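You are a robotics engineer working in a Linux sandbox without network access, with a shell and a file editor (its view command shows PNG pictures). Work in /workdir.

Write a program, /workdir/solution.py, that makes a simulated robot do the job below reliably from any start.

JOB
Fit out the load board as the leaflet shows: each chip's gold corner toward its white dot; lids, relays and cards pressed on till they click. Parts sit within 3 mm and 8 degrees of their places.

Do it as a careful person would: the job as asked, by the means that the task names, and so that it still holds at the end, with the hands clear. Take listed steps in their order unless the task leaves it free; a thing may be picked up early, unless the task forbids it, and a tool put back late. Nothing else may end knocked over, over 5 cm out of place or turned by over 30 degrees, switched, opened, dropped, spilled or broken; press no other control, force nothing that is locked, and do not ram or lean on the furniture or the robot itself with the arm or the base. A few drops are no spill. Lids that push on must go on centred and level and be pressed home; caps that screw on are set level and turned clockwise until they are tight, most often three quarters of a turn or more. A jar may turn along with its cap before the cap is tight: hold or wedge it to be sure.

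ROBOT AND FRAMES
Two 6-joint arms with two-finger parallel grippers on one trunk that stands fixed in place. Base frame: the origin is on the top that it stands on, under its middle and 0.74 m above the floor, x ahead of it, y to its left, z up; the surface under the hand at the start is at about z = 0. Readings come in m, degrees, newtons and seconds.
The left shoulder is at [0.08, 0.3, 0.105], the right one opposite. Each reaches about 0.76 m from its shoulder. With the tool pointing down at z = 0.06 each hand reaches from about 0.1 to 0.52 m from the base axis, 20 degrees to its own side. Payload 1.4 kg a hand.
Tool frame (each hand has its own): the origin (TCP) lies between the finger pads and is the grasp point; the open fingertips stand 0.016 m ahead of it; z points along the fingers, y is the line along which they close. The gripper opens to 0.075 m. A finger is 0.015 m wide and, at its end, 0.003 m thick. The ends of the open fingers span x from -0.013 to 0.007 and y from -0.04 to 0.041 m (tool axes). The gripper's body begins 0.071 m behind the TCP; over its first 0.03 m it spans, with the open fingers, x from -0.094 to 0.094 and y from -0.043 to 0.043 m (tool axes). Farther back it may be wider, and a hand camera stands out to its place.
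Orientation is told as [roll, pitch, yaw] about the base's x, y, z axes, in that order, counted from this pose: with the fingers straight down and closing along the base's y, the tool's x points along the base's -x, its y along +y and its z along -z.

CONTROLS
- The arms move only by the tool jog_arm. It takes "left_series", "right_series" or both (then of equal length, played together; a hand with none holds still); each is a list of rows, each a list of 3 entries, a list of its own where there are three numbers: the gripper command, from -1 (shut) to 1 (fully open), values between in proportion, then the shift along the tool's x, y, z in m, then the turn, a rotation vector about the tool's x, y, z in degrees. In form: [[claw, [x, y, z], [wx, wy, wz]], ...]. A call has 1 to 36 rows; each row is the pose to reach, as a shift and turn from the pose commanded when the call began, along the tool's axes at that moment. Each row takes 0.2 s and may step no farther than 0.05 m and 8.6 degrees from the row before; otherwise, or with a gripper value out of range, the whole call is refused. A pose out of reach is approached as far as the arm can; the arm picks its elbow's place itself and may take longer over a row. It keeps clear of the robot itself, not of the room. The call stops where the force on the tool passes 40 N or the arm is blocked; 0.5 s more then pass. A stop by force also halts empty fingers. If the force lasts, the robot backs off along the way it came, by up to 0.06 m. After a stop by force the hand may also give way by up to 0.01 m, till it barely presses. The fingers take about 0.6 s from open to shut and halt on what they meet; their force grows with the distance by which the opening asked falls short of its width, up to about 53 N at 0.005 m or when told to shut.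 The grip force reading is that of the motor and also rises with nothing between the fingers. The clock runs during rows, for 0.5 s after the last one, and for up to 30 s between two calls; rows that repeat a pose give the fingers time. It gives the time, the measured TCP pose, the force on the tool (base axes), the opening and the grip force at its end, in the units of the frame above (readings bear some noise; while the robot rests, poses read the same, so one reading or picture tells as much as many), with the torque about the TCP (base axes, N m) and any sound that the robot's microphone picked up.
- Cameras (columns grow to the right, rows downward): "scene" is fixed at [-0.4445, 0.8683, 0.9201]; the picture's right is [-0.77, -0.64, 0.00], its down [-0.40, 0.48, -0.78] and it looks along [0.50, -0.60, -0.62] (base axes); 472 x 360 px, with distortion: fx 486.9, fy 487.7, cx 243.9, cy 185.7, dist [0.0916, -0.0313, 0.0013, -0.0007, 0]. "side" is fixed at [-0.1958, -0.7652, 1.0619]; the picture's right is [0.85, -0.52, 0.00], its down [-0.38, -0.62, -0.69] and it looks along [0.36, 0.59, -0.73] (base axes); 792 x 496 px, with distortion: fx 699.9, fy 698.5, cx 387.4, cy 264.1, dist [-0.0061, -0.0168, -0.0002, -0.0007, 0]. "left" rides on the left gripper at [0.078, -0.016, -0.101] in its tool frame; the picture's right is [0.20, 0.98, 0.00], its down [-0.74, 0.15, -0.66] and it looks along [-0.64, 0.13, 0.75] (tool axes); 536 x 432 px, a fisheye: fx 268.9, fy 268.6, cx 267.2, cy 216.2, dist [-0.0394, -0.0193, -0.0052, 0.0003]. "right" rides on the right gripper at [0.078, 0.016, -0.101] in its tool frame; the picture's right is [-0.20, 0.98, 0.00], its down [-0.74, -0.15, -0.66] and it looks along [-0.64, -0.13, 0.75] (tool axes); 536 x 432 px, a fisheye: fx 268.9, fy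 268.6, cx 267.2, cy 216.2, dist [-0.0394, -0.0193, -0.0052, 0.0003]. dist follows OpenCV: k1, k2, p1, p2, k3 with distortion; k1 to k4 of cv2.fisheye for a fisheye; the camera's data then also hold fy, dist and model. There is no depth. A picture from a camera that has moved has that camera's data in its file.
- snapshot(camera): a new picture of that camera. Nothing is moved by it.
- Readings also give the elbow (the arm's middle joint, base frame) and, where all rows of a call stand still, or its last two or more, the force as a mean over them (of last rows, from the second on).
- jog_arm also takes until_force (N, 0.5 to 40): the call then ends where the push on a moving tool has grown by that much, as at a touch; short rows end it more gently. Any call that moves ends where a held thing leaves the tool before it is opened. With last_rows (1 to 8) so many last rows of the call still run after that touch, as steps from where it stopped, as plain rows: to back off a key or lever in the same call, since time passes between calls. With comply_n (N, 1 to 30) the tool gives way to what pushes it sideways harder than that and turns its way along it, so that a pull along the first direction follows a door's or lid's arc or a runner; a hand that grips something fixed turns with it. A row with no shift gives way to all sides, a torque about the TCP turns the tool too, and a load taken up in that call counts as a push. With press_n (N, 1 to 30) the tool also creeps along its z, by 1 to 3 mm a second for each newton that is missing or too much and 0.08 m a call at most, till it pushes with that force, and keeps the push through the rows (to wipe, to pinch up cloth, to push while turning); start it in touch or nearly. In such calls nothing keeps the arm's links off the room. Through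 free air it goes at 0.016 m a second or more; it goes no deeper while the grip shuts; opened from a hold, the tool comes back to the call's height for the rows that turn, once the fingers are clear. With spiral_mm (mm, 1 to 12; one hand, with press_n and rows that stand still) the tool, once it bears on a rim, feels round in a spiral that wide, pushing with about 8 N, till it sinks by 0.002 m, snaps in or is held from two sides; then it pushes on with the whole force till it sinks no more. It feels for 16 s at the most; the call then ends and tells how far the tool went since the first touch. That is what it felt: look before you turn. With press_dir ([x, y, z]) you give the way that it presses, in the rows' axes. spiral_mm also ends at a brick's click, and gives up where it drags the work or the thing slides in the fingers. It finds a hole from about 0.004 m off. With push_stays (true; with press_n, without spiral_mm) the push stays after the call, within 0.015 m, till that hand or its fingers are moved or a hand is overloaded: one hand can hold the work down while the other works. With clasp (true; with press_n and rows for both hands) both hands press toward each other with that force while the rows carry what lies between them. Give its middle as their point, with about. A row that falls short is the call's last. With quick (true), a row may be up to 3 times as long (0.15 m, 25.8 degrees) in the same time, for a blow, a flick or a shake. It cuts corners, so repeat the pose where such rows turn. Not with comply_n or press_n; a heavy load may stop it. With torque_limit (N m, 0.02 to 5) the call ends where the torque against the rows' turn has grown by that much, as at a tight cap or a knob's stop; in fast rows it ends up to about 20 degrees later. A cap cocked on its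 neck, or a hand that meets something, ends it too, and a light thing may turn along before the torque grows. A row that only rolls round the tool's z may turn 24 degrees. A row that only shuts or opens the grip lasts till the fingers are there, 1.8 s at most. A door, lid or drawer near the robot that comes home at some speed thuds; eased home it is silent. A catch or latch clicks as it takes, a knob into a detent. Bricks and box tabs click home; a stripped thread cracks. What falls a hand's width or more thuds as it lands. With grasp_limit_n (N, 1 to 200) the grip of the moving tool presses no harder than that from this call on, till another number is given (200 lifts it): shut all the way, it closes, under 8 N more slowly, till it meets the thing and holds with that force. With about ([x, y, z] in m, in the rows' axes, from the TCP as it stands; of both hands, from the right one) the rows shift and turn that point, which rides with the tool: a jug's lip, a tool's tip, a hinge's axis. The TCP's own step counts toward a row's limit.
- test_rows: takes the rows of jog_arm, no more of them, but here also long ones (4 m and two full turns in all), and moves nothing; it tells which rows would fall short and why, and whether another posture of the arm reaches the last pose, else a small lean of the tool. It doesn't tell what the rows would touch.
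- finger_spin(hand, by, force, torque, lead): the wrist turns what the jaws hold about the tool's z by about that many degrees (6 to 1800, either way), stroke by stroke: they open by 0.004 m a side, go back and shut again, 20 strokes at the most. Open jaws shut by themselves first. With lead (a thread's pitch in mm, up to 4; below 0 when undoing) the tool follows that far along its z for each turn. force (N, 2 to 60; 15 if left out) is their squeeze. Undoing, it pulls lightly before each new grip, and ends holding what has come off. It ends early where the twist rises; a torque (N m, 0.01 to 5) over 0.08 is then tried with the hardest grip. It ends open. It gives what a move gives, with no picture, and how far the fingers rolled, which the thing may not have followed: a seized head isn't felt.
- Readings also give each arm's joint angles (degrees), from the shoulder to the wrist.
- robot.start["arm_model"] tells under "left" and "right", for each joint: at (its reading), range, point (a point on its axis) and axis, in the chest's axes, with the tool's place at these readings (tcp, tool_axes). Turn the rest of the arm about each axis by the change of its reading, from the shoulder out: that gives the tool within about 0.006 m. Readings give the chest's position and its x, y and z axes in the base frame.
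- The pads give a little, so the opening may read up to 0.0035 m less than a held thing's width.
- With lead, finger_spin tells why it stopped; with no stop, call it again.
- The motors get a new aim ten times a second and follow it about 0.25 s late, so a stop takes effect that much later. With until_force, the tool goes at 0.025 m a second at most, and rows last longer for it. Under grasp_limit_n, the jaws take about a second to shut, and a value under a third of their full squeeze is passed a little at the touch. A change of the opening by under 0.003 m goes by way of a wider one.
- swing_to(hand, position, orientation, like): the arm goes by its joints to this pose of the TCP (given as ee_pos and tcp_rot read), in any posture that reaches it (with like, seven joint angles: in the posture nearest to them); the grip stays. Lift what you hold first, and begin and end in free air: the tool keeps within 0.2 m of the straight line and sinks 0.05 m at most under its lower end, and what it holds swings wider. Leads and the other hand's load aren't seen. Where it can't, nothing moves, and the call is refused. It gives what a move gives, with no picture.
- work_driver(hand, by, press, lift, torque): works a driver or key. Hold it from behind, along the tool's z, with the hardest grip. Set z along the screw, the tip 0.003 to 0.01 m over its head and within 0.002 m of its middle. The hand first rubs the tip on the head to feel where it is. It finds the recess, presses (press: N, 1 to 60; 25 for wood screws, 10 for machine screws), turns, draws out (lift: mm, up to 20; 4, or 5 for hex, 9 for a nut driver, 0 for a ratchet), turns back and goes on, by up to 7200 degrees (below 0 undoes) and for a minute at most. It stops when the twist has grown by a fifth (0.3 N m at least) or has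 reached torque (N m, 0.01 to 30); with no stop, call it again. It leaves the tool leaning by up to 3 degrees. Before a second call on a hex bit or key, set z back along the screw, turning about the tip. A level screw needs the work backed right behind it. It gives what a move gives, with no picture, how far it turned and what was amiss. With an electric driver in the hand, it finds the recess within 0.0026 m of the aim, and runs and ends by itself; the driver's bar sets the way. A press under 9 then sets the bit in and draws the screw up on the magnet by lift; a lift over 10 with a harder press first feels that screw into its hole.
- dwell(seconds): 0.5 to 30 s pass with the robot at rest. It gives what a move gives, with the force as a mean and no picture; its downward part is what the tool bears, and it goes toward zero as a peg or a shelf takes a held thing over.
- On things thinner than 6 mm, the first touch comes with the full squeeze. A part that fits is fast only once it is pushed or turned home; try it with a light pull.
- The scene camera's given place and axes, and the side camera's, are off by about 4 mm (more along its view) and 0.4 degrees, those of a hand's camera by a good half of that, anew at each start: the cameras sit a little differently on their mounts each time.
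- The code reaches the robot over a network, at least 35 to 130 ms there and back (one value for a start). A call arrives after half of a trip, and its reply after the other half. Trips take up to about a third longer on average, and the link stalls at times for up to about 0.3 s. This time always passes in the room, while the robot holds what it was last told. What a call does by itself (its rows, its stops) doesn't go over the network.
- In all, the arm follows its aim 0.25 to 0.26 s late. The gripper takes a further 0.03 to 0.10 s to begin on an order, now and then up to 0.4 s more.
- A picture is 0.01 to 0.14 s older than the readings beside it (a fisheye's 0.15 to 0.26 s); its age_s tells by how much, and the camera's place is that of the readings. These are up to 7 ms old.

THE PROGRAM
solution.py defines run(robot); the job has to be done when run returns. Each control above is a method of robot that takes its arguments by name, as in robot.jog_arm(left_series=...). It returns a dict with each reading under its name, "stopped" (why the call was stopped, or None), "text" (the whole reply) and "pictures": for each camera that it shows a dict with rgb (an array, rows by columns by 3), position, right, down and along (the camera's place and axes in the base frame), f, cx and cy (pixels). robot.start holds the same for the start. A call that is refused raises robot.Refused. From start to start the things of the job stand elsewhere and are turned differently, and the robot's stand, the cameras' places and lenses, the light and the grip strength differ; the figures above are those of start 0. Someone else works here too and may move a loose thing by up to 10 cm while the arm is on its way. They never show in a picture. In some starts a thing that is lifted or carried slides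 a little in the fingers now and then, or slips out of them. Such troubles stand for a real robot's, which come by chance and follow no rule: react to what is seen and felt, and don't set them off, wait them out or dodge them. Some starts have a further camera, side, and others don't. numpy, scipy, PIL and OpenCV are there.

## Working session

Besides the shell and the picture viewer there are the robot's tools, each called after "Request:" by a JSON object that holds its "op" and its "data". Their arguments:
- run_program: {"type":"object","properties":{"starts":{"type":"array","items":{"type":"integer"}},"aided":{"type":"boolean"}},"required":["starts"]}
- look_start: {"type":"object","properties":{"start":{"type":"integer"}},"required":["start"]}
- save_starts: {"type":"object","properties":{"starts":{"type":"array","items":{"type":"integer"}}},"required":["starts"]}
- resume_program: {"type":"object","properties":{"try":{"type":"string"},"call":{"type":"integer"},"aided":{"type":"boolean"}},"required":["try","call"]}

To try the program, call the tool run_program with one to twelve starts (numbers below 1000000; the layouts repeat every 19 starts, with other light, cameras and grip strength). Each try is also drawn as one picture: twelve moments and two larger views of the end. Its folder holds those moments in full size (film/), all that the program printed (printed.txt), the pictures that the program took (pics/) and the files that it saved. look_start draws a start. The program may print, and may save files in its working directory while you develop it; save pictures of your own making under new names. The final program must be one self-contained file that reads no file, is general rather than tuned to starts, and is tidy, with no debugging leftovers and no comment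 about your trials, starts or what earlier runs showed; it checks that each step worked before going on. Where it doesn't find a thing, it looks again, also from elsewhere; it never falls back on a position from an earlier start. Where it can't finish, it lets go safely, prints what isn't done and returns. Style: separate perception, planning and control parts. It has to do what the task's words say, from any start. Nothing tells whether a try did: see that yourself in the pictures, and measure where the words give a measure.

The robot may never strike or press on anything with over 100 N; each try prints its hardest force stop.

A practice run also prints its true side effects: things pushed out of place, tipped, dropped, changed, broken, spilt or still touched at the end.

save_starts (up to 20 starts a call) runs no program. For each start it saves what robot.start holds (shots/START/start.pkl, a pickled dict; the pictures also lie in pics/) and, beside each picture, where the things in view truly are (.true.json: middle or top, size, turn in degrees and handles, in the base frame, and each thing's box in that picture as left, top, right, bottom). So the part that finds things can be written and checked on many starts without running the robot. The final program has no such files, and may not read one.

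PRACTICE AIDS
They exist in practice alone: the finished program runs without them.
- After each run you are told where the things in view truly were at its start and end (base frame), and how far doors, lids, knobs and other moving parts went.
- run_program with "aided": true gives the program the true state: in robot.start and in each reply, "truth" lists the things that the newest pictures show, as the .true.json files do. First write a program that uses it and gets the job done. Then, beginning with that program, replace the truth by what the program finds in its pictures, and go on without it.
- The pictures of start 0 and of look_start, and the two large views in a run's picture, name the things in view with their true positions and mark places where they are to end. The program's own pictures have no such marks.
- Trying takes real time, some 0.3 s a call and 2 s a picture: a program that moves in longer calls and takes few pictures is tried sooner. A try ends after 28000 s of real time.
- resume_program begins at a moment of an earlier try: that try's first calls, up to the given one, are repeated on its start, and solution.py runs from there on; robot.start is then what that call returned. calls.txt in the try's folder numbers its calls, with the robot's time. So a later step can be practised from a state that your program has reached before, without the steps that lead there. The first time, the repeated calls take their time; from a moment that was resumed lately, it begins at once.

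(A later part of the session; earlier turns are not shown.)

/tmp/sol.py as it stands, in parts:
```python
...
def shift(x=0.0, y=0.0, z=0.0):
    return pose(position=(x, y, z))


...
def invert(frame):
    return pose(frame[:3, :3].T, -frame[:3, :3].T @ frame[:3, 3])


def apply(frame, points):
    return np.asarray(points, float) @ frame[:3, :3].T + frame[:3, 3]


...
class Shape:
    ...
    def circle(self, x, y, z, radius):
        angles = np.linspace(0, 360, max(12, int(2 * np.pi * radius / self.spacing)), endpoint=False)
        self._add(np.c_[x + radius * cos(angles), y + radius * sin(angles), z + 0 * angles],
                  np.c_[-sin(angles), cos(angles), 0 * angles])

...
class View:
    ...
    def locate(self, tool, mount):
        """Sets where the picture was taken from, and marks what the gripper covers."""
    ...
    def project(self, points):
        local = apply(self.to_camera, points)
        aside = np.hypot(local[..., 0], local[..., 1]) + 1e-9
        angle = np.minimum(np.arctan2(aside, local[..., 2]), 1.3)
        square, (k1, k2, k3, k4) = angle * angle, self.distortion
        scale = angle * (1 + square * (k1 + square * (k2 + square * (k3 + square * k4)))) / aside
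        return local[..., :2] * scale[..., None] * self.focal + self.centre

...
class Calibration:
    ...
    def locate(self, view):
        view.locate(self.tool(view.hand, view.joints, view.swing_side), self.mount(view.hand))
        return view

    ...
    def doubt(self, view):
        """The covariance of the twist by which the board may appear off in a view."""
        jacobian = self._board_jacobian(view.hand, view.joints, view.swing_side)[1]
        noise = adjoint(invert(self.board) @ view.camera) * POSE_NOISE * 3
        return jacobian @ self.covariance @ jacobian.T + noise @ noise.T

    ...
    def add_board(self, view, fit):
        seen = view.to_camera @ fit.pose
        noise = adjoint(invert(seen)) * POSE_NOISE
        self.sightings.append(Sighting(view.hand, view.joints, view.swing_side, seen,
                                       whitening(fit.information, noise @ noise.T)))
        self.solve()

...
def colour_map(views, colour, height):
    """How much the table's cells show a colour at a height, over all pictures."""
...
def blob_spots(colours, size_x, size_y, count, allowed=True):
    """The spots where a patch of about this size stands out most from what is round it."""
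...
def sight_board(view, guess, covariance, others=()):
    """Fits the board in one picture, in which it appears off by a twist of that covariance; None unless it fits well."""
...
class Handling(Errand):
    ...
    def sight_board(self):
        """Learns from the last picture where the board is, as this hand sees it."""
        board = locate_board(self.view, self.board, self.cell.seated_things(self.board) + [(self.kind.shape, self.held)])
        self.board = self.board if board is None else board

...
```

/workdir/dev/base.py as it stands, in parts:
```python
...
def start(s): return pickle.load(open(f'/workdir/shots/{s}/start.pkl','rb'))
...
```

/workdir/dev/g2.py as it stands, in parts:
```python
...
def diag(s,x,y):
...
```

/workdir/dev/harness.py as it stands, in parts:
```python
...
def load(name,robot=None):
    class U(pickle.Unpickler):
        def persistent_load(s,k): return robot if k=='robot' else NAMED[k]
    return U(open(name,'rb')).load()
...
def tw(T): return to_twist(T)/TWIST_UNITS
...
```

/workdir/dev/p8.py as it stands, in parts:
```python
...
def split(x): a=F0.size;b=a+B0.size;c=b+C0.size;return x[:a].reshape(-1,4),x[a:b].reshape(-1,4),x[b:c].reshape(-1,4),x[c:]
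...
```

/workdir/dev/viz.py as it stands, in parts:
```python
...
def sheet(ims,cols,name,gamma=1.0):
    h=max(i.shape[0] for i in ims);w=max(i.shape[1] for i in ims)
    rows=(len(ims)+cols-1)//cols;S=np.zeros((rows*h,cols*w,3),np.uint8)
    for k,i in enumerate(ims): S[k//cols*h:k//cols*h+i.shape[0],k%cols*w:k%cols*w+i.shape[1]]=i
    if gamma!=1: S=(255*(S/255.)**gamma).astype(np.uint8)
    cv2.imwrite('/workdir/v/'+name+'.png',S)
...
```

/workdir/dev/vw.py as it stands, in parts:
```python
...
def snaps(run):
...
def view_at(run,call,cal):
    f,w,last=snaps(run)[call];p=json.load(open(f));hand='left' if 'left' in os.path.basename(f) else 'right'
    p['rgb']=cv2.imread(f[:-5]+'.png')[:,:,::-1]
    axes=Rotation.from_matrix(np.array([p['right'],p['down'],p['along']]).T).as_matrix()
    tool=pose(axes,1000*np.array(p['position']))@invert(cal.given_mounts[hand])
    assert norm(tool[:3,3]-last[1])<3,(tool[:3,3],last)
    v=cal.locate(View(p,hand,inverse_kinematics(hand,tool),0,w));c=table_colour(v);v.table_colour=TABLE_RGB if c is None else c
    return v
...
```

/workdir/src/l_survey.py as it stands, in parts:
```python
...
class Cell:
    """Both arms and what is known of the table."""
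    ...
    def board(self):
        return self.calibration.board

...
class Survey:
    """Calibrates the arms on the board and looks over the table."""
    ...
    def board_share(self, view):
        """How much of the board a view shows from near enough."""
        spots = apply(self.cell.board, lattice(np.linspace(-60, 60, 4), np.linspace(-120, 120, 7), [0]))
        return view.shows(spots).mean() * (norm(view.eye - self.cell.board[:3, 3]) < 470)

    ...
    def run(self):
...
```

Request:
{"op": "run_program", "data": {"starts": [76,78,80,81,82,84,87,89], "aided": true}}

```text
start 76: the program ran to its end; ended at 1260 s after 667 calls; force stops 0; side effects: none; picture: runs/035_start76/film.png
truly, at the start (base frame, m): contact block middle [0.338, 0.319, 0.009], turned 77.0 degrees; chip nest middle [0.203, 0.335, 0.007], turned 176.0 degrees; set-up chip middle [0.297, -0.158, 0.025], turned -90.0 degrees; heat sink middle [0.4, 0.066, 0.014], turned -156.0 degrees; contact block middle [0.415, 0.371, 0.009], turned -126.0 degrees; chip nest middle [0.301, 0.426, 0.007], turned -47.0 degrees; set-up chip middle [0.297, -0.206, 0.025], turned 0.0 degrees; heat sink middle [0.48, -0.26, 0.014], turned 57.0 degrees; socket lid middle [0.533, 0.397, 0.005], turned 100.0 degrees; socket lid middle [0.421, 0.16, 0.005], turned 45.0 degrees; orange relay middle [0.397, 0.003, 0.015], turned 2.0 degrees; white relay middle [0.444, -0.178, 0.015], turned 2.0 degrees; orange relay middle [0.137, -0.187, 0.015], turned -104.0 degrees; orange relay middle [0.566, -0.146, 0.015], turned -38.0 degrees; red plug-in card middle [0.153, -0.292, 0.004], turned 37.0 degrees; yellow plug-in card middle [0.176, 0.098, 0.004], turned -149.0 degrees
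truly, at the end (base frame, m): contact block middle [0.264, 0.031, 0.022], turned 90.0 degrees; chip nest middle [0.264, 0.119, 0.03], turned 90.0 degrees; set-up chip middle [0.264, 0.12, 0.033], turned -90.0 degrees; heat sink middle [0.264, 0.119, 0.049], turned -156.0 degrees; contact block middle [0.264, 0.119, 0.022], turned -90.0 degrees; chip nest middle [0.264, 0.031, 0.03], turned -90.0 degrees; set-up chip middle [0.263, 0.032, 0.033], turned -90.0 degrees; heat sink middle [0.48, -0.26, 0.014], turned 57.0 degrees; socket lid middle [0.264, 0.031, 0.041], turned 90.0 degrees; socket lid middle [0.264, 0.119, 0.041], turned 90.0 degrees; orange relay middle [0.33, 0.132, 0.029], turned 91.0 degrees; white relay middle [0.33, 0.094, 0.029], turned 90.0 degrees; orange relay middle [0.33, 0.056, 0.03], turned -90.0 degrees; orange relay middle [0.566, -0.146, 0.015], turned -38.0 degrees; red plug-in card middle [0.29, 0.183, 0.039], turned 90.0 degrees; yellow plug-in card middle [0.29, -0.033, 0.039], turned -90.0 degrees
Not done: heat sink on site 2, orange relay in K4

start 78: the program ran to its end; ended at 854 s after 481 calls; force stops 0; side effects: none; picture: runs/035_start78/film.png
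truly, at the start (base frame, m): contact block middle [0.376, 0.215, 0.009], turned 88.0 degrees; chip nest middle [0.286, 0.107, 0.007], turned -81.0 degrees; set-up chip middle [0.297, -0.358, 0.025], turned -90.0 degrees; heat sink middle [0.408, -0.216, 0.014], turned 46.0 degrees; contact block middle [0.112, 0.086, 0.009], turned -172.0 degrees; chip nest middle [0.09, 0.16, 0.007], turned -1.0 degrees; set-up chip middle [0.297, -0.406, 0.025], turned 0.0 degrees; heat sink middle [0.144, -0.279, 0.014], turned 103.0 degrees; socket lid middle [0.363, 0.111, 0.005], turned 107.0 degrees; socket lid middle [0.455, 0.195, 0.005], turned 34.0 degrees; orange relay middle [0.195, -0.469, 0.015], turned 56.0 degrees; white relay middle [0.427, -0.112, 0.015], turned -79.0 degrees; orange relay middle [0.085, -0.091, 0.015], turned 113.0 degrees; orange relay middle [0.175, -0.211, 0.015], turned 3.0 degrees; red plug-in card middle [0.547, -0.48, 0.004], turned 72.0 degrees; yellow plug-in card middle [0.422, -0.016, 0.004], turned 85.0 degrees
truly, at the end (base frame, m): contact block middle [0.264, -0.169, 0.022], turned 90.0 degrees; chip nest middle [0.264, -0.081, 0.03], turned -90.0 degrees; set-up chip middle [0.264, -0.081, 0.033], turned -90.0 degrees; heat sink middle [0.264, -0.081, 0.049], turned 45.0 degrees; contact block middle [0.264, -0.081, 0.022], turned 90.0 degrees; chip nest middle [0.264, -0.169, 0.03], turned -90.0 degrees; set-up chip middle [0.264, -0.168, 0.033], turned -90.0 degrees; heat sink middle [0.264, -0.168, 0.049], turned 102.0 degrees; socket lid middle [0.264, -0.169, 0.041], turned 90.0 degrees; socket lid middle [0.264, -0.081, 0.041], turned 90.0 degrees; orange relay middle [0.33, -0.144, 0.029], turned 90.0 degrees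; white relay middle [0.33, -0.106, 0.029], turned -90.0 degrees; orange relay middle [0.33, -0.182, 0.029], turned 90.0 degrees; orange relay middle [0.33, -0.068, 0.029], turned -90.0 degrees; red plug-in card middle [0.29, -0.017, 0.039], turned 90.0 degrees; yellow plug-in card middle [0.29, -0.233, 0.04], turned -90.0 degrees
The board is fitted out.

start 80: the program crashed; ended at 65 s after 22 calls; force stops 0; side effects: none; picture: runs/035_start80/film.png
truly, at the start (base frame, m): contact block middle [0.318, 0.576, 0.009], turned 15.0 degrees; chip nest middle [0.431, 0.678, 0.007], turned -105.0 degrees; set-up chip middle [0.297, 0.142, 0.025], turned -90.0 degrees; heat sink middle [0.167, 0.495, 0.014], turned -83.0 degrees; contact block middle [0.212, 0.755, 0.009], turned -62.0 degrees; chip nest middle [0.325, 0.771, 0.007], turned -95.0 degrees; set-up chip middle [0.297, 0.094, 0.025], turned 0.0 degrees; heat sink middle [0.533, 0.119, 0.014], turned -48.0 degrees; socket lid middle [0.426, 0.768, 0.005], turned 41.0 degrees; socket lid middle [0.108, 0.597, 0.005], turned -86.0 degrees; orange relay middle [0.414, 0.417, 0.015], turned 79.0 degrees; white relay middle [0.131, 0.112, 0.015], turned 115.0 degrees; orange relay middle [0.188, 0.034, 0.011], turned 73.0 degrees; orange relay middle [0.084, 0.144, 0.015], turned 24.0 degrees; red plug-in card middle [0.431, -0.017, 0.004], turned -115.0 degrees; yellow plug-in card middle [0.292, -0.012, 0.004], turned 114.0 degrees
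truly, at the end (base frame, m): contact block middle [0.318, 0.576, 0.009], turned 15.0 degrees; chip nest middle [0.431, 0.678, 0.007], turned -105.0 degrees; set-up chip middle [0.297, 0.142, 0.025], turned -90.0 degrees; heat sink middle [0.167, 0.495, 0.014], turned -83.0 degrees; contact block middle [0.212, 0.755, 0.009], turned -62.0 degrees; chip nest middle [0.325, 0.771, 0.007], turned -95.0 degrees; set-up chip middle [0.297, 0.094, 0.025], turned 0.0 degrees; heat sink middle [0.533, 0.119, 0.014], turned -48.0 degrees; socket lid middle [0.426, 0.768, 0.005], turned 41.0 degrees; socket lid middle [0.108, 0.597, 0.005], turned -86.0 degrees; orange relay middle [0.414, 0.417, 0.015], turned 79.0 degrees; white relay middle [0.131, 0.112, 0.015], turned 115.0 degrees; orange relay middle [0.188, 0.034, 0.011], turned 73.0 degrees; orange relay middle [0.084, 0.144, 0.015], turned 24.0 degrees; red plug-in card middle [0.431, -0.017, 0.004], turned -115.0 degrees; yellow plug-in card middle [0.292, -0.012, 0.004], turned 114.0 degrees
Traceback (most recent call last):
  File "solution.py", line 3, in run
    def run(robot): dev_run(robot)
                    ~~~~~~~^^^^^^^
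  File "/workdir/dev/harness.py", line 64, in dev_run
    job.work();job.finish()
    ~~~~~~~~^^
  File "/workdir/src/n_job.py", line 131, in work
    self.survey.run()
    ~~~~~~~~~~~~~~~^^
  File "/workdir/src/l_survey.py", line 257, in run
    self.calibrate()
    ~~~~~~~~~~~~~~^^
  File "/workdir/src/l_survey.py", line 195, in calibrate
    raise Unfinished("the board was not found")
l_survey.Unfinished: the board was not found

start 81: the program ran to its end; ended at 5126 s after 2307 calls; force stops 0; side effects: none; picture: runs/035_start81/film.png
truly, at the start (base frame, m): contact block middle [0.431, 0.436, 0.009], turned -83.0 degrees; chip nest middle [0.254, 0.499, 0.007], turned -118.0 degrees; set-up chip middle [0.276, 0.052, 0.025], turned -98.0 degrees; heat sink middle [0.362, -0.123, 0.014], turned -86.0 degrees; contact block middle [0.309, 0.664, 0.009], turned -138.0 degrees; chip nest middle [0.26, 0.582, 0.007], turned -25.0 degrees; set-up chip middle [0.269, 0.004, 0.025], turned -8.0 degrees; heat sink middle [0.468, 0.014, 0.014], turned -120.0 degrees; socket lid middle [0.058, 0.431, 0.005], turned 121.0 degrees; socket lid middle [0.473, 0.621, 0.005], turned 37.0 degrees; orange relay middle [0.166, 0.234, 0.015], turned -179.0 degrees; white relay middle [0.14, 0.289, 0.015], turned 111.0 degrees; orange relay middle [0.092, -0.056, 0.015], turned -89.0 degrees; orange relay middle [0.472, -0.083, 0.015], turned 157.0 degrees; red plug-in card middle [0.173, 0.012, 0.011], turned -8.0 degrees; yellow plug-in card middle [0.413, 0.273, 0.004], turned -32.0 degrees
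truly, at the end (base frame, m): contact block middle [0.431, 0.436, 0.009], turned -83.0 degrees; chip nest middle [0.254, 0.499, 0.007], turned -118.0 degrees; set-up chip middle [0.262, 0.007, 0.025], turned -87.0 degrees; heat sink middle [0.362, -0.123, 0.014], turned -86.0 degrees; contact block middle [0.309, 0.664, 0.009], turned -138.0 degrees; chip nest middle [0.26, 0.582, 0.007], turned -25.0 degrees; set-up chip middle [0.263, -0.039, 0.025], turned 3.0 degrees; heat sink middle [0.468, 0.014, 0.014], turned -120.0 degrees; socket lid middle [0.058, 0.431, 0.005], turned 121.0 degrees; socket lid middle [0.473, 0.621, 0.005], turned 37.0 degrees; orange relay middle [0.13, -0.427, 0.008], turned 89.0 degrees; white relay middle [0.093, -0.089, 0.015], turned 45.0 degrees; orange relay middle [0.348, 0.253, 0.008], turned 56.0 degrees; orange relay middle [0.164, 0.154, 0.024], turned 89.0 degrees; red plug-in card middle [0.14, 0.039, 0.004], turned -90.0 degrees; yellow plug-in card middle [0.413, 0.273, 0.004], turned -32.0 degrees
Not done: contact block on site 1, contact block on site 2, chip nest on site 1, chip nest on site 2, chip on site 1, chip on site 2, socket lid on site 1, socket lid on site 2, heat sink on site 1, heat sink on site 2, orange relay in K1, white relay in K2, orange relay in K3, orange relay in K4, red card in J1, yellow card in J2

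start 82: the program ran to its end; ended at 882 s after 476 calls; force stops 0; side effects: none; picture: runs/035_start82/film.png
truly, at the start (base frame, m): contact block middle [0.406, 0.23, 0.009], turned -176.0 degrees; chip nest middle [0.163, 0.339, 0.007], turned 125.0 degrees; set-up chip middle [0.297, -0.058, 0.025], turned -90.0 degrees; heat sink middle [0.114, -0.104, 0.014], turned -53.0 degrees; contact block middle [0.172, 0.499, 0.009], turned -177.0 degrees; chip nest middle [0.43, 0.317, 0.007], turned 16.0 degrees; set-up chip middle [0.297, -0.106, 0.025], turned 0.0 degrees; heat sink middle [0.179, -0.1, 0.014], turned -47.0 degrees; socket lid middle [0.261, 0.455, 0.005], turned 120.0 degrees; socket lid middle [0.257, 0.565, 0.005], turned 163.0 degrees; orange relay middle [0.274, -0.207, 0.015], turned 109.0 degrees; white relay middle [0.175, 0.206, 0.015], turned 108.0 degrees; orange relay middle [0.168, 0.133, 0.015], turned -172.0 degrees; orange relay middle [0.57, -0.004, 0.015], turned 139.0 degrees; red plug-in card middle [0.445, 0.143, 0.004], turned -93.0 degrees; yellow plug-in card middle [0.427, -0.095, 0.011], turned -176.0 degrees
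truly, at the end (base frame, m): contact block middle [0.264, 0.219, 0.022], turned 90.0 degrees; chip nest middle [0.264, 0.131, 0.03], turned -90.0 degrees; set-up chip middle [0.264, 0.219, 0.033], turned -90.0 degrees; heat sink middle [0.264, 0.131, 0.049], turned -53.0 degrees; contact block middle [0.264, 0.131, 0.022], turned 90.0 degrees; chip nest middle [0.264, 0.219, 0.03], turned -90.0 degrees; set-up chip middle [0.264, 0.132, 0.033], turned -90.0 degrees; heat sink middle [0.264, 0.219, 0.049], turned -48.0 degrees; socket lid middle [0.264, 0.219, 0.041], turned 90.0 degrees; socket lid middle [0.264, 0.131, 0.041], turned 90.0 degrees; orange relay middle [0.33, 0.156, 0.029], turned -90.0 degrees; white relay middle [0.33, 0.194, 0.029], turned 90.0 degrees; orange relay middle [0.33, 0.232, 0.029], turned -90.0 degrees; orange relay middle [0.33, 0.118, 0.029], turned 90.0 degrees; red plug-in card middle [0.29, 0.283, 0.04], turned -90.0 degrees; yellow plug-in card middle [0.29, 0.067, 0.039], turned -90.0 degrees
The board is fitted out.

start 84: the program ran to its end; ended at 964 s after 548 calls; force stops 0; side effects: none; picture: runs/035_start84/film.png
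truly, at the start (base frame, m): contact block middle [0.067, 0.144, 0.009], turned -144.0 degrees; chip nest middle [0.352, 0.153, 0.007], turned 66.0 degrees; set-up chip middle [0.297, -0.358, 0.025], turned -90.0 degrees; heat sink middle [0.379, 0.051, 0.014], turned 111.0 degrees; contact block middle [0.268, 0.221, 0.009], turned -56.0 degrees; chip nest middle [0.135, 0.057, 0.007], turned 154.0 degrees; set-up chip middle [0.297, -0.406, 0.025], turned 0.0 degrees; heat sink middle [0.184, -0.223, 0.014], turned 149.0 degrees; socket lid middle [0.255, 0.064, 0.005], turned 118.0 degrees; socket lid middle [0.498, 0.12, 0.005], turned 131.0 degrees; orange relay middle [0.162, -0.508, 0.015], turned 148.0 degrees; white relay middle [0.432, -0.097, 0.015], turned -31.0 degrees; orange relay middle [0.415, -0.222, 0.015], turned 73.0 degrees; orange relay middle [0.171, -0.281, 0.015], turned -138.0 degrees; red plug-in card middle [0.466, -0.501, 0.004], turned 6.0 degrees; yellow plug-in card middle [0.371, -0.512, 0.004], turned -105.0 degrees
truly, at the end (base frame, m): contact block middle [0.264, -0.169, 0.022], turned 90.0 degrees; chip nest middle [0.264, -0.169, 0.03], turned -90.0 degrees; set-up chip middle [0.263, -0.082, 0.033], turned -90.0 degrees; heat sink middle [0.264, -0.169, 0.049], turned 110.0 degrees; contact block middle [0.264, -0.081, 0.022], turned -90.0 degrees; chip nest middle [0.264, -0.081, 0.03], turned 90.0 degrees; set-up chip middle [0.264, -0.169, 0.033], turned -90.0 degrees; heat sink middle [0.264, -0.081, 0.049], turned 150.0 degrees; socket lid middle [0.264, -0.081, 0.041], turned 90.0 degrees; socket lid middle [0.264, -0.169, 0.041], turned 90.0 degrees; orange relay middle [0.33, -0.068, 0.029], turned -90.0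 degrees; white relay middle [0.33, -0.106, 0.029], turned 90.0 degrees; orange relay middle [0.33, -0.144, 0.029], turned 90.0 degrees; orange relay middle [0.33, -0.182, 0.03], turned -90.0 degrees; red plug-in card middle [0.29, -0.017, 0.039], turned 90.0 degrees; yellow plug-in card middle [0.29, -0.233, 0.04], turned -90.0 degrees
The board is fitted out.

start 87: the program ran to its end; ended at 1172 s after 589 calls; force stops 0; side effects: none; picture: runs/035_start87/film.png
truly, at the start (base frame, m): contact block middle [0.094, 0.113, 0.009], turned 125.0 degrees; chip nest middle [0.237, 0.229, 0.007], turned 49.0 degrees; set-up chip middle [0.297, -0.258, 0.025], turned -90.0 degrees; heat sink middle [0.45, 0.048, 0.014], turned -96.0 degrees; contact block middle [0.45, 0.179, 0.009], turned -120.0 degrees; chip nest middle [0.337, 0.212, 0.007], turned 85.0 degrees; set-up chip middle [0.297, -0.306, 0.025], turned 0.0 degrees; heat sink middle [0.185, -0.365, 0.014], turned 157.0 degrees; socket lid middle [0.306, 0.362, 0.005], turned 161.0 degrees; socket lid middle [0.586, 0.313, 0.005], turned -107.0 degrees; orange relay middle [0.178, 0.034, 0.015], turned -18.0 degrees; white relay middle [0.036, -0.149, 0.015], turned -167.0 degrees; orange relay middle [0.443, -0.165, 0.015], turned -54.0 degrees; orange relay middle [0.554, -0.291, 0.015], turned 62.0 degrees; red plug-in card middle [0.131, -0.18, 0.004], turned 8.0 degrees; yellow plug-in card middle [0.416, -0.074, 0.004], turned -172.0 degrees
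truly, at the end (base frame, m): contact block middle [0.264, 0.019, 0.022], turned -90.0 degrees; chip nest middle [0.264, 0.019, 0.03], turned 90.0 degrees; set-up chip middle [0.265, 0.02, 0.033], turned -90.0 degrees; heat sink middle [0.264, -0.069, 0.049], turned -96.0 degrees; contact block middle [0.264, -0.069, 0.022], turned 90.0 degrees; chip nest middle [0.264, -0.069, 0.03], turned 90.0 degrees; set-up chip middle [0.264, -0.069, 0.033], turned -90.0 degrees; heat sink middle [0.264, 0.019, 0.049], turned 157.0 degrees; socket lid middle [0.264, 0.019, 0.041], turned 90.0 degrees; socket lid middle [0.264, -0.069, 0.041], turned -90.0 degrees; orange relay middle [0.33, 0.032, 0.029], turned 90.0 degrees; white relay middle [0.33, -0.006, 0.029], turned -90.0 degrees; orange relay middle [0.33, -0.044, 0.029], turned -90.0 degrees; orange relay middle [0.33, -0.082, 0.03], turned 90.0 degrees; red plug-in card middle [0.29, 0.083, 0.039], turned 90.0 degrees; yellow plug-in card middle [0.29, -0.132, 0.04], turned 90.0 degrees
The board is fitted out.

start 89: the program ran to its end; ended at 1203 s after 597 calls; force stops 0; side effects: none; picture: runs/035_start89/film.png
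truly, at the start (base frame, m): contact block middle [0.422, -0.011, 0.009], turned 119.0 degrees; chip nest middle [0.495, 0.229, 0.007], turned 139.0 degrees; set-up chip middle [0.297, -0.308, 0.025], turned -90.0 degrees; heat sink middle [0.427, -0.116, 0.014], turned -152.0 degrees; contact block middle [0.159, 0.101, 0.009], turned 148.0 degrees; chip nest middle [0.308, 0.131, 0.007], turned 114.0 degrees; set-up chip middle [0.297, -0.356, 0.025], turned 0.0 degrees; heat sink middle [0.403, -0.487, 0.014], turned -164.0 degrees; socket lid middle [0.375, 0.348, 0.005], turned -55.0 degrees; socket lid middle [0.136, -0.128, 0.005], turned -111.0 degrees; orange relay middle [0.399, -0.197, 0.015], turned 1.0 degrees; white relay middle [0.107, -0.382, 0.015], turned 56.0 degrees; orange relay middle [0.438, -0.178, 0.015], turned 80.0 degrees; orange relay middle [0.132, -0.247, 0.015], turned 72.0 degrees; red plug-in card middle [0.467, -0.374, 0.004], turned -167.0 degrees; yellow plug-in card middle [0.293, -0.474, 0.004], turned 71.0 degrees
truly, at the end (base frame, m): contact block middle [0.264, -0.119, 0.022], turned 90.0 degrees; chip nest middle [0.264, -0.119, 0.03], turned -90.0 degrees; heat sink middle [0.264, -0.031, 0.049], turned -153.0 degrees; contact block middle [0.264, -0.031, 0.022], turned -90.0 degrees; chip nest middle [0.264, -0.031, 0.03], turned 90.0 degrees; heat sink middle [0.264, -0.119, 0.049], turned -164.0 degrees; socket lid middle [0.264, -0.119, 0.041], turned -90.0 degrees; socket lid middle [0.264, -0.031, 0.041], turned 90.0 degrees; orange relay middle [0.33, -0.018, 0.029], turned -90.0 degrees; white relay middle [0.33, -0.056, 0.03], turned 90.0 degrees; orange relay middle [0.33, -0.094, 0.03], turned 90.0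 degrees; orange relay middle [0.33, -0.132, 0.029], turned -90.0 degrees; red plug-in card middle [0.29, 0.033, 0.04], turned -90.0 degrees; yellow plug-in card middle [0.29, -0.183, 0.039], turned 90.0 degrees; guide bush middle [0.269, -0.537, 0.028], turned -90.0 degrees; guide bush middle [0.269, -0.579, 0.028], turned -90.0 degrees
The board is fitted out.
```

```bash
cd /workdir; cat runs/035_start80/trace.txt | cut -c1-170; cat runs/035_start80/log.txt 2>/dev/null | head; ls runs/035_start80/pics | head -40; head -40 runs/035_start81/log.txt | cut -c1-200
```

```text
1 4.8 swi r 0  [0.5, 26.2, 0.0, 73.5, 81.9, 89.5, 0.4] P [397, -296, 120] F [0.7, -0.1, -0.2] M [-0.03, -0.01, 0.05] w 74.9
2 8.8 jog r 17  [-55.3, -5.2, 0.0, 103.1, 60.1, 90.4, -0.5] P [227, -544, 154] F [1.9, -1.7, 1.5] M [0.02, 0.05, -0.01] w 74.9
3 9.9 swi l 0  [0.5, 25.3, 0.0, 74.9, 80.5, 89.8, 0.6] P [398, 296, 120] F [-0.1, 0.3, -0.1] M [0.02, 0.0, 0.0] w 75.0
4 12.8 jog l 11  [20.2, -15.2, 0.0, 91.9, 78.2, 90.2, -0.1] P [283, 219, 238] F [1.2, 0.4, 2.4] M [0.0, 0.05, 0.01] w 75.0
5 snap 
6 17.7 jog l 20  [-54.8, -5.2, 0.0, 103.4, 60.1, 89.9, 0.3] P [230, 541, 153] F [0.5, -0.6, 2.0] M [-0.02, 0.07, -0.04] w 75.0
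7 22.4 jog r 20  [20.4, -15.2, 0.0, 92.1, 77.9, 89.6, 0.6] P [283, -215, 238] F [0.4, -0.8, -0.8] M [0.0, -0.01, -0.03] w 74.9
8 snap 
9 28.3 jog r 20  [-55.1, -4.5, 0.0, 102.6, 60.1, 90.2, -0.1] P [230, -545, 154] F [0.6, 0.1, 0.1] M [0.02, 0.02, 0.0] w 74.9
10 31.2 jog l 11  [-19.8, 1.8, 0.0, 92.6, 79.5, 90.1, 35.0] P [320, 367, 167] F [-1.6, 0.7, -0.1] M [-0.05, -0.02, -0.07] w 75.0
11 snap 
12 35.9 jog l 7  [-20.2, 22.0, 0.0, 72.1, 77.7, 69.9, 35.4] P [429, 350, 167] F [-3.6, -1.6, -1.4] M [0.02, 0.0, 0.03] w 75.0
13 snap 
14 40.8 jog l 8  [0.1, 2.1, 0.0, 91.8, 80.0, 109.9, 75.2] P [353, 316, 167] F [1.9, 1.4, 1.5] M [-0.03, 0.04, -0.04] w 75.0
15 snap 
16 48.5 jog l 23  [-20.0, -18.1, 0.0, 107.0, 80.3, 70.1, -75.0] P [269, 358, 178] F [0.1, 1.1, 0.5] M [-0.01, 0.05, 0.01] w 75.0
17 snap 
18 54.0 jog l 12  [40.2, -17.7, 0.0, 107.6, 79.9, 109.9, -74.9] P [284, 237, 203] F [1.5, -0.3, 2.2] M [-0.03, 0.07, 0.05] w 75.0
19 snap 
20 62.9 jog l 36  [-63.0, -17.7, 0.0, 106.1, 80.2, 75.7, 53.5] P [219, 446, 196] F [2.3, 1.5, 1.9] M [0.01, 0.04, -0.06] w 75.0
21 64.9 jog l 7  [-80.2, -18.3, 0.0, 106.5, 80.1, 69.9, 75.0] P [192, 493, 210] F [0.9, 1.2, 1.6] M [0.03, 0.11, 0.03] w 75.0
22 snap 
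000_left.json
000_left.png
000_right.json
000_right.png
000_scene.json
000_scene.png
000_side.json
000_side.png
006_left.json
006_left.png
010_right.json
010_right.png
014_left.json
014_left.png
017_left.json
017_left.png
019_left.json
019_left.png
022_left.json
022_left.png
025_left.json
025_left.png
029_left.json
029_left.png
 find contact block [(2.06, [437.0, 439.0, 10.0], 1.0)] #47
 find chip nest [(1.97, [259.0, 501.0, 7.0], 1.0)] #47
 find socket lid [(1.33, [82.0, -290.0, 4.0], 1.0), (1.2, [24.0, -338.0, 4.0], 1.0)] #47
CK survey call 47 t 116.7 cpu 69 #47
NO PLAN [array([436.82, 439.43,   9.61])] #47
 find contact block [(1.66, [433.0, 431.0, 7.0], -1.0)] #69
 find contact block [(1.66, [433.0, 431.0, 7.0], -1.0)] #69
NO PLAN [array([432.77, 430.86,   7.02])] #69
 find contact block [(1.64, [434.0, 429.0, 8.0], -1.0)] #91
 find contact block [(1.64, [434.0, 429.0, 8.0], -1.0)] #91
NO PLAN [array([434.38, 429.24,   7.74])] #91
 TRUTH [161. 114. -14.] -83.0 0 [0.0, 0.017] #91
CK 0 call 91 t 214.0 cpu 98 #91
NO PLAN [array([434.38, 429.24,   7.74])] #91
 find contact block [(1.72, [432.0, 428.0, 8.0], -1.0)] #113
 find contact block [(1.72, [432.0, 428.0, 8.0], -1.0)] #113
NO PLAN [array([431.91, 428.46,   8.44])] #113
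 find contact block [(1.49, [430.0, 428.0, 8.0], -1.0)] #135
 find contact block [(1.49, [430.0, 428.0, 8.0], -1.0)] #135
NO PLAN [] #135
 TRUTH [161. 202. -14.] -83.0 0 [0.0, 0.017] #135
CK 1 call 135 t 292.8 cpu 129 #135
orange relay in K1 at [100. -52.  16.] right 0.4 ('stage [160. 100.   0.]', 0, 0, 16, 32) #135
 inspect 0.19 [  8.98 -10.39   0.06   0.05  -0.06  -8.49] #138
TROUBLE Lost('the orange relay is not where it was seen') [([166, 234, 15], -179.0, 0), ([14, -94, 8], -79.0, 90), ([472, -83, 15], 157.0, 0)] #138
 find orange relay [(2.23, [22.0, -93.0, 8.0], 0.0)] #142
orange relay in K1 at [480. -78.  14.] right 0.8 ('stage [160. 100.   0.]', 15, 15, 21, 37) #142
 inspect 2.61 [ 1.29  0.57  1.41  0.37 -0.32  0.15] #145
 down [ 0.73  0.06  0.38  0.13 -0.06  0.22] #148
 closed 20.2 [ 0.93 -0.02  0.43  0.13  0.04  0.22] #149
  held 2.5 0 [ 1.17 -0.04  0.17  0.04  0.89 -0.02] #152
 set down [ 0.   -0.19 -0.27  0.21 -0.05  0.04] [ 0.   -0.19 -0.27] #155
orange relay in K1 at [160. 100.  15.] right 0.4 ('stage [160. 100.   0.]', 0, 0, 21, 37) #158
 inspect 2.17 [-1.92  0.93 -0.46 -0.32 -0.37  1.02] #161
 down [ 0.25  0.91  0.29 -0.19  0.12 -0.1 ] #165
 closed 19.5 [ 0.15  0.3  -0.91  0.11  0.11 -0.01] #166
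  held 2.01 0 [-0.08  0.01 -0.16 -0.02  0.11  0.03] #169
 set down [-0.28 -0.2  -1.45  0.04  0.03  0.1 ] [-0.28 -0.2  -1.45] #171
orange relay in K1 at [160. 100.  15.] right 0.4 ('stage [160. 100.   0.]', 0, 0, 21, 37) #174
 inspect 2.12 [ 0.1   0.58 -0.55 -0.2  -0.83  0.09] #177
```

```bash
cd /workdir; python - <<'F'
import sys,glob;sys.path[:0]=['dev']
import cv2,numpy as np
from viz import sheet
fs=sorted(f for f in glob.glob('runs/035_start80/pics/*.png') if '/000' not in f)
ims=[cv2.resize(cv2.imread(f),None,fx=.65,fy=.65,interpolation=cv2.INTER_AREA) for f in fs[:12]]
sheet(ims,4,'sv')
F
```

```text
(no output)
```

View /workdir/v/sv.png

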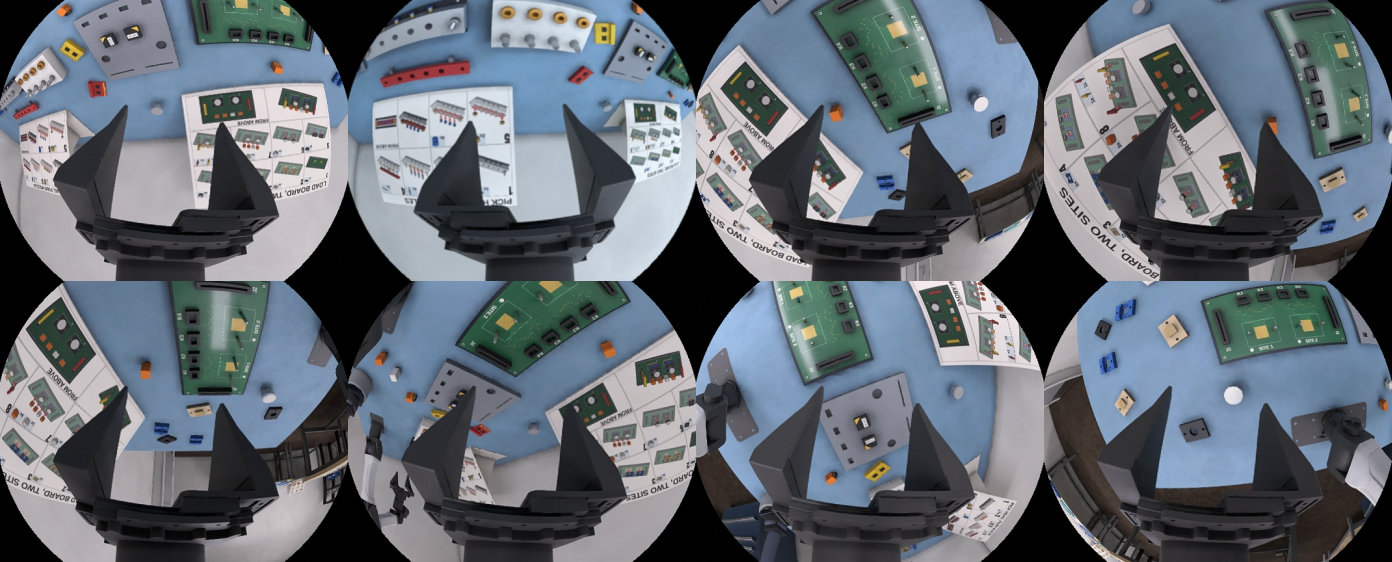

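Request:
{"op": "save_starts", "data": {"starts": [80,81]}}

```text
shots/80: start.pkl, pics/000_scene.true.json, pics/000_right.true.json, pics/000_left.true.json, pics/000_side.true.json
shots/81: start.pkl, pics/000_scene.true.json, pics/000_right.true.json, pics/000_left.true.json, pics/000_side.true.json
```

```bash
cd /workdir; cat dev/stub_survey.py; ls dev/sv | head; cat dev/c2.py | head -40; sed -n 1,50p runs/035_start81/trace.txt | grep -v snap | cut -c1-120
```

```text
import os;os.environ['OMP_NUM_THREADS']=os.environ['OPENBLAS_NUM_THREADS']='1'
import sys,time;sys.path[:0]=['/workdir/src','/workdir/dev']
from l_survey import *
from rec import *
np.set_printoptions(precision=2,suppress=True,linewidth=170)
def run(robot):
    t=time.time();cell=Cell(robot);s=Survey(cell)
    f=Arm.follow
    def follow(self,way,**k):
        f(self,way,**k);print(self.hand[0],len(way),(self.joints-way[-1]).round(2))
    Arm.follow=follow
    try: s.run()
    finally:
        save_views('survey.pkl',s.views,dict(cal=cell.calibration))
    print(len(s.views),Counter(x.hand for x in cell.calibration.sightings),cell.board[:3,3],round(time.time()-t),round(time.process_time()))
0.pkl
1.pkl
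10.pkl
11.pkl
12.pkl
13.pkl
14.pkl
15.pkl
16.pkl
17.pkl
from models import *
from e_calibration import *
np.set_printoptions(precision=2,suppress=True,linewidth=190,floatmode='fixed')
OUT=pickle.load(open('views.pkl','rb'));D={};TT={}
g=lattice(np.arange(40,500,12),np.arange(-500,500,12),[0])
for s,(cal,views) in OUT.items():
    off=cal.board[:3,3]-[290,{0:70,1:-30,7:76,11:-30,13:-80,18:-30}[s]+4,14.5]
    for v in views:
        ok=v.shows(g)&(norm(g-v.eye)<600)
        if ok.sum()<100: continue
        c=lookup(v.rgb,v.project(g[ok])).astype(float)+4;r=np.log(c[:,2]/c[:,0]);k=(r>.2)&(r<.8)&(c[:,2]>c[:,1])&(c[:,2]>70)
        if k.sum()<50: continue
        tb=np.median(c[k],0);TT.setdefault((s,v.hand),[]).append(tb);gain=np.array([100,126,155])/tb
        D.setdefault('table',[]).append(c[k][::8]*gain)
        pts=[(t['name'],np.array(t['centre'])*1000+off,t) for t in v.truth or []]
        for n,p,t in pts:
            if t['tilt'] not in(0,82) or norm(p-v.eye)>350: continue
            R=turn_z(t['yaw'])[:3,:3]
            o={'contact block':[(18,12,1),(-18,-12,1),(0,0,8),(18,-12,1)],'chip nest':[(21,12,6),(-21,-12,6)],'socket lid':[(17,12,4),(-17,-12,4)],'heat sink':[(0,0,14),(0,0,2)],'parts holder':[(0,-45,2),(40,0,2)],'set-up chip':[(6,-6,2)]}.get(n,[(0,0,12),(0,0,4)] if 'relay' in n else [(0,0,2)])
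            X=p+np.array(o)@R.T;X=X[v.shows(X)]
            if len(X): D.setdefault(n,[]).append((lookup(v.rgb,v.project(X))+4.)*gain)
        X=apply(cal.board,lattice([-55,10,20,55],[-90,-78,0,78,90],[0]));X=X[v.shows(X)&(norm(X-v.eye)<400)]
        if len(X): D.setdefault('green',[]).append((lookup(v.rgb,v.project(X))+4.)*gain)
for k,t in TT.items(): t=np.array(t);print(k,np.median(t,0),t.std(0),np.log(t[:,2]/t[:,0]).std().round(3))
for n,c in D.items():
    c=np.vstack(c).astype(np.float32);h=cv2.cvtColor(c[None]/155,cv2.COLOR_RGB2HSV)[0];h[:,0]=(h[:,0]+60)%360-60
    a=np.log(c[:,2]/c[:,0]);b=np.log(c[:,1]**2/c[:,0]/c[:,2])
    print(n[:14].ljust(14),len(c),*[np.percentile(x,[5,25,50,75,95]) for x in(h[:,0].round(),h[:,1],h[:,2],a,b)])
1 4.8 swi r 0  [0.5, 26.2, 0.0, 73.5, 82.1, 89.5, 0.3] P [397, -295, 121] F [-0.2, 0.7, -0.2] M [-0.04, 0.0, 0.01] w 75.
2 8.6 jog r 16  [-55.3, -4.8, 0.0, 103.1, 59.7, 90.5, -0.5] P [228, -547, 153] F [1.6, -1.8, 2.0] M [0.01, 0.05, -0.05] 
3 9.4 swi l 0  [0.5, 25.2, 0.0, 76.1, 80.4, 89.9, 0.5] P [393, 296, 116] F [0.5, -0.2, 0.2] M [0.0, 0.04, 0.0] w 75.3
4 12.2 jog l 11  [20.1, -15.8, 0.0, 92.8, 77.5, 89.8, -0.7] P [283, 219, 236] F [0.6, 0.4, 0.5] M [0.0, 0.0, -0.02] w 75
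6 16.8 jog l 19  [-55.2, -5.2, 0.0, 103.5, 60.0, 90.4, 0.4] P [228, 543, 152] F [-1.1, -0.6, -0.3] M [-0.09, -0.03, -0.0
7 21.4 jog r 20  [19.6, -15.6, 0.0, 92.6, 77.6, 89.1, -0.3] P [283, -218, 237] F [0.3, -1.2, -0.8] M [0.02, 0.01, 0.06] 
9 25.5 jog r 12  [40.4, 1.9, 0.0, 91.6, 80.0, 70.2, 75.2] P [219, -38, 198] F [-1.0, 0.0, 0.1] M [-0.02, -0.04, 0.04] w 
11 28.2 jog r 7  [60.1, 21.6, 0.0, 72.4, 78.0, 90.1, 74.8] P [217, 57, 154] F [0.2, -1.0, -0.5] M [-0.01, 0.06, 0.02] w 
13 32.0 jog r 6  [79.8, 21.9, 0.0, 72.2, 77.4, 109.6, 74.9] P [145, 83, 148] F [0.3, -1.8, -0.2] M [0.0, 0.03, 0.03] w 7
15 40.4 jog r 25  [80.5, 22.3, 0.0, 71.8, 77.9, 90.2, -74.6] P [167, 78, 152] F [-0.1, -3.9, -2.3] M [0.01, -0.09, -0.02
17 43.4 jog r 6  [60.0, 22.4, 0.0, 72.1, 78.2, 70.4, -75.3] P [241, 45, 145] F [0.2, 2.0, 1.3] M [-0.03, -0.04, -0.04] w
19 46.5 jog r 11  [100.8, 5.0, 0.0, 76.6, 75.9, 110.1, -74.0] P [90, 60, 259] F [0.3, 0.0, -1.4] M [0.03, 0.05, 0.03] w 
21 55.5 jog r 36  [-32.7, -3.9, 0.0, 99.9, 62.0, 92.9, -10.3] P [305, -477, 164] F [2.3, -0.8, -0.1] M [-0.04, 0.0, -0.0
22 57.5 jog r 7  [-55.2, -5.2, 0.0, 103.1, 60.2, 89.9, -0.1] P [229, -542, 154] F [1.7, -1.6, 1.4] M [-0.02, 0.04, 0.02]
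23 60.7 jog l 13  [-19.7, -18.7, 0.0, 107.7, 79.5, 89.7, 75.2] P [278, 332, 182] F [0.4, 1.2, 1.8] M [0.03, -0.06, -0.06
25 65.0 jog l 11  [-0.2, -17.7, 0.0, 107.2, 80.1, 109.9, 34.6] P [251, 334, 177] F [-0.5, 1.6, -0.5] M [-0.05, -0.01, -0
27 68.4 jog l 6  [0.5, 2.0, 0.0, 92.3, 80.1, 90.2, 35.3] P [326, 273, 168] F [-3.4, 0.1, -2.6] M [0.0, 0.04, 0.02] w 75.
29 72.2 jog l 7  [-0.1, 22.5, 0.0, 71.8, 77.9, 70.2, 34.9] P [424, 220, 166] F [-1.5, -0.5, -0.4] M [0.05, 0.04, 0.01] w
31 79.2 jog l 19  [-0.3, -18.2, 0.0, 106.9, 80.1, 69.8, -75.2] P [278, 284, 179] F [0.4, 0.1, 0.0] M [0.02, -0.01, 0.05]
33 84.1 jog l 12  [60.3, -18.2, 0.0, 108.4, 79.3, 109.9, -74.6] P [248, 165, 201] F [0.0, 2.0, -1.9] M [-0.05, 0.01, -0.
35 92.1 jog l 30  [-55.4, -4.6, 0.0, 102.8, 60.4, 89.8, -0.2] P [229, 544, 153] F [-0.7, -2.4, -2.1] M [0.03, 0.02, -0.0
36 98.4 jog r 28  [20.2, 22.4, 0.0, 71.0, 78.9, 90.1, -74.9] P [440, -205, 155] F [-6.2, -2.6, -3.7] M [0.04, -0.03, 0.0
38 100.7 jog r 8  [39.8, 22.0, 0.0, 72.1, 78.2, 89.8, -35.5] P [356, -86, 149] F [0.4, -0.1, -0.3] M [-0.01, 0.0, 0.02] 
40 103.2 jog r 9  [40.0, -18.2, 0.0, 107.0, 79.8, 90.1, -75.4] P [254, -193, 183] F [1.2, -0.6, 1.4] M [0.01, 0.0, -0.01
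42 108.9 jog r 25  [40.6, -17.6, 0.0, 107.4, 80.2, 90.1, 75.1] P [196, -128, 179] F [1.0, -0.8, -0.2] M [-0.01, -0.03, 0
44 112.0 jog r 12  [20.3, 22.1, 0.0, 72.1, 77.8, 90.0, 75.1] P [411, -125, 152] F [-6.6, -1.3, -4.2] M [-0.03, 0.01, -0.
46 116.7 jog r 20  [80.1, 21.0, 0.0, 72.1, 78.1, 89.8, 74.4] P [84, 89, 159] F [-0.6, -0.8, -1.2] M [-0.01, -0.01, -0.01
48 147.8 jog r 2  [80.2, 21.7, 0.0, 71.8, 78.0, 90.0, 75.0] P [85, 92, 156] F [-0.2, -2.0, -0.2] M [0.02, 0.04, 0.04] w 
50 150.3 jog r 9  [59.8, 1.9, 0.0, 92.4, 79.6, 90.2, 75.2] P [171, -27, 170] F [0.2, 2.0, 1.0] M [0.0, -0.05, -0.02] w 7
```

```bash
cd /workdir; cat > dev/rs.py <<'F'
from vw import *
from viz import sheet
import l_survey
builtins.log=lambda *a:None
class R: pass
def setup(run,n=20):
    s=run.split('start')[1];r=R();r.start=pickle.load(open(f'/workdir/shots/{s}/start.pkl','rb'));cell=Cell(r);sv=Survey.__new__(Survey);sv.cell=cell;sv.calibration=cell.calibration;sv.views=[];sv.sighted=[]
    V=[view_at(run,c,cell.calibration) for c in sorted(snaps(run))[:n]]
    return cell,sv,V
def ov(v,*Ts):
    im=v.rgb[:,:,::-1].copy()
    for T,c in zip(Ts,[(0,255,255),(0,0,255)]):
        if T is not None:
            for q in v.project(apply(T,BOARD.points[::2])): cv2.circle(im,tuple(q.round().astype(int)),0,c,-1)
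    return im[:330]
if __name__=='__main__':
    cell,sv,V=setup(sys.argv[1],int(sys.argv[2]));cal=cell.calibration
    spots=blob_spots(colour_map(V[:2],"green",BOARD_TOP),124,250,1,MAP_CELLS[...,0]<400);print(spots)
    cal.board=shift(*spots[0][:2],BOARD_TOP);ims=[]
    for v in V[2:]:
        cal.locate(v);g=cal.board.copy();cov=cal.doubt(v);fit=sight_board(v,g,cov)
        print(v.hand,round(sv.board_share(v),2),(np.sqrt(np.diag(cov))/TWIST_UNITS).round(1),fit and (round(fit.support,2),fit.count,tw(invert(g)@fit.pose).round(1)))
        ims.append(ov(v,g,fit and fit.pose))
        if fit: cal.add_board(v,fit)
    print(cal.board[:3,3]);sheet(ims[-6:],3,'sv')
F
python dev/rs.py 035_start81 14; python dev/rs.py 035_start80 8
```

```text
[[288. 268.   0.]]
right 0.75 [30.9 27.1 21.3  2.6  2.8  5.2] (np.float64(0.88), 856, array([-13.2,   7.3,  -1.4,  -0.5,  -0.9,   2.5]))
right 0.79 [3.4 3.  3.9 0.7 0.5 0.3] (np.float64(0.82), 992, array([ 3.9, -3.3, -4.5, -0.4,  0.4,  0.3]))
right 0.96 [1.8 1.9 2.2 0.3 0.3 0.3] (np.float64(0.83), 1031, array([-1.1, -2.9,  1.4, -0.2,  0.1, -0.4]))
right 1.0 [4.5 3.8 2.4 0.4 0.5 0.3] (np.float64(0.9), 1215, array([ 0.2,  3.5, -0.8,  0.1, -0.1,  0.1]))
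right 0.82 [2.  1.4 1.8 0.3 0.3 0.2] (np.float64(0.86), 1063, array([ 3.3, -0.3, -0.2,  0.3, -0.1, -0.3]))
right 0.0 [2.3 2.2 2.2 0.3 0.3 0.3] (np.float64(0.75), 1004, array([-0.7, -2.2,  2.5, -0.7, -0.6, -0.5]))
left 0.71 [23.  18.2  8.4  2.4  2.9  2.7] None
left 0.71 [24.  17.4  7.9  2.3  3.1  2.6] None
left 0.89 [23.  17.3  6.7  2.3  3.   2.8] None
left 0.71 [22.4 17.7  8.7  2.3  3.1  2.6] (np.float64(0.8), 906, array([ -5.2, -10.5,   4.4,  -2.4,   1.9,   0.1]))
left 0.79 [3.9 4.7 2.8 0.5 0.6 0.3] (np.float64(0.91), 914, array([-3.8, -0.3, -3.6,  0.5,  0.8, -0.2]))
left 0.75 [2.9 2.7 2.2 0.6 0.5 0.3] (np.float64(0.89), 843, array([ 0.5,  1.3, -0.7,  0. ,  0.5, -0.2]))
[296.17 276.93  14.3 ]
[[300. 352.   0.]]
left 0.79 [28.7 25.7  6.9  2.3  2.9  5.3] None
left 0.82 [28.  26.2  8.5  2.4  3.   5.2] None
left 0.86 [29.3 25.3  7.   2.3  3.1  5.2] None
left 0.89 [29.1 26.   8.4  2.4  3.   5.2] None
left 0.71 [27.8 27.3 10.   2.7  2.7  5.2] (np.float64(0.89), 847, array([-17.1,   8.9,  -6.7,  -4.4,  -1.2,   2.5]))
left 0.96 [11.5  9.3  4.3  1.5  0.9  0.3] (np.float64(0.91), 1214, array([ 2.9, -6.9, -2.3, -0.6,  1.6,  0.5]))
[284.52 380.95  14.3 ]
```

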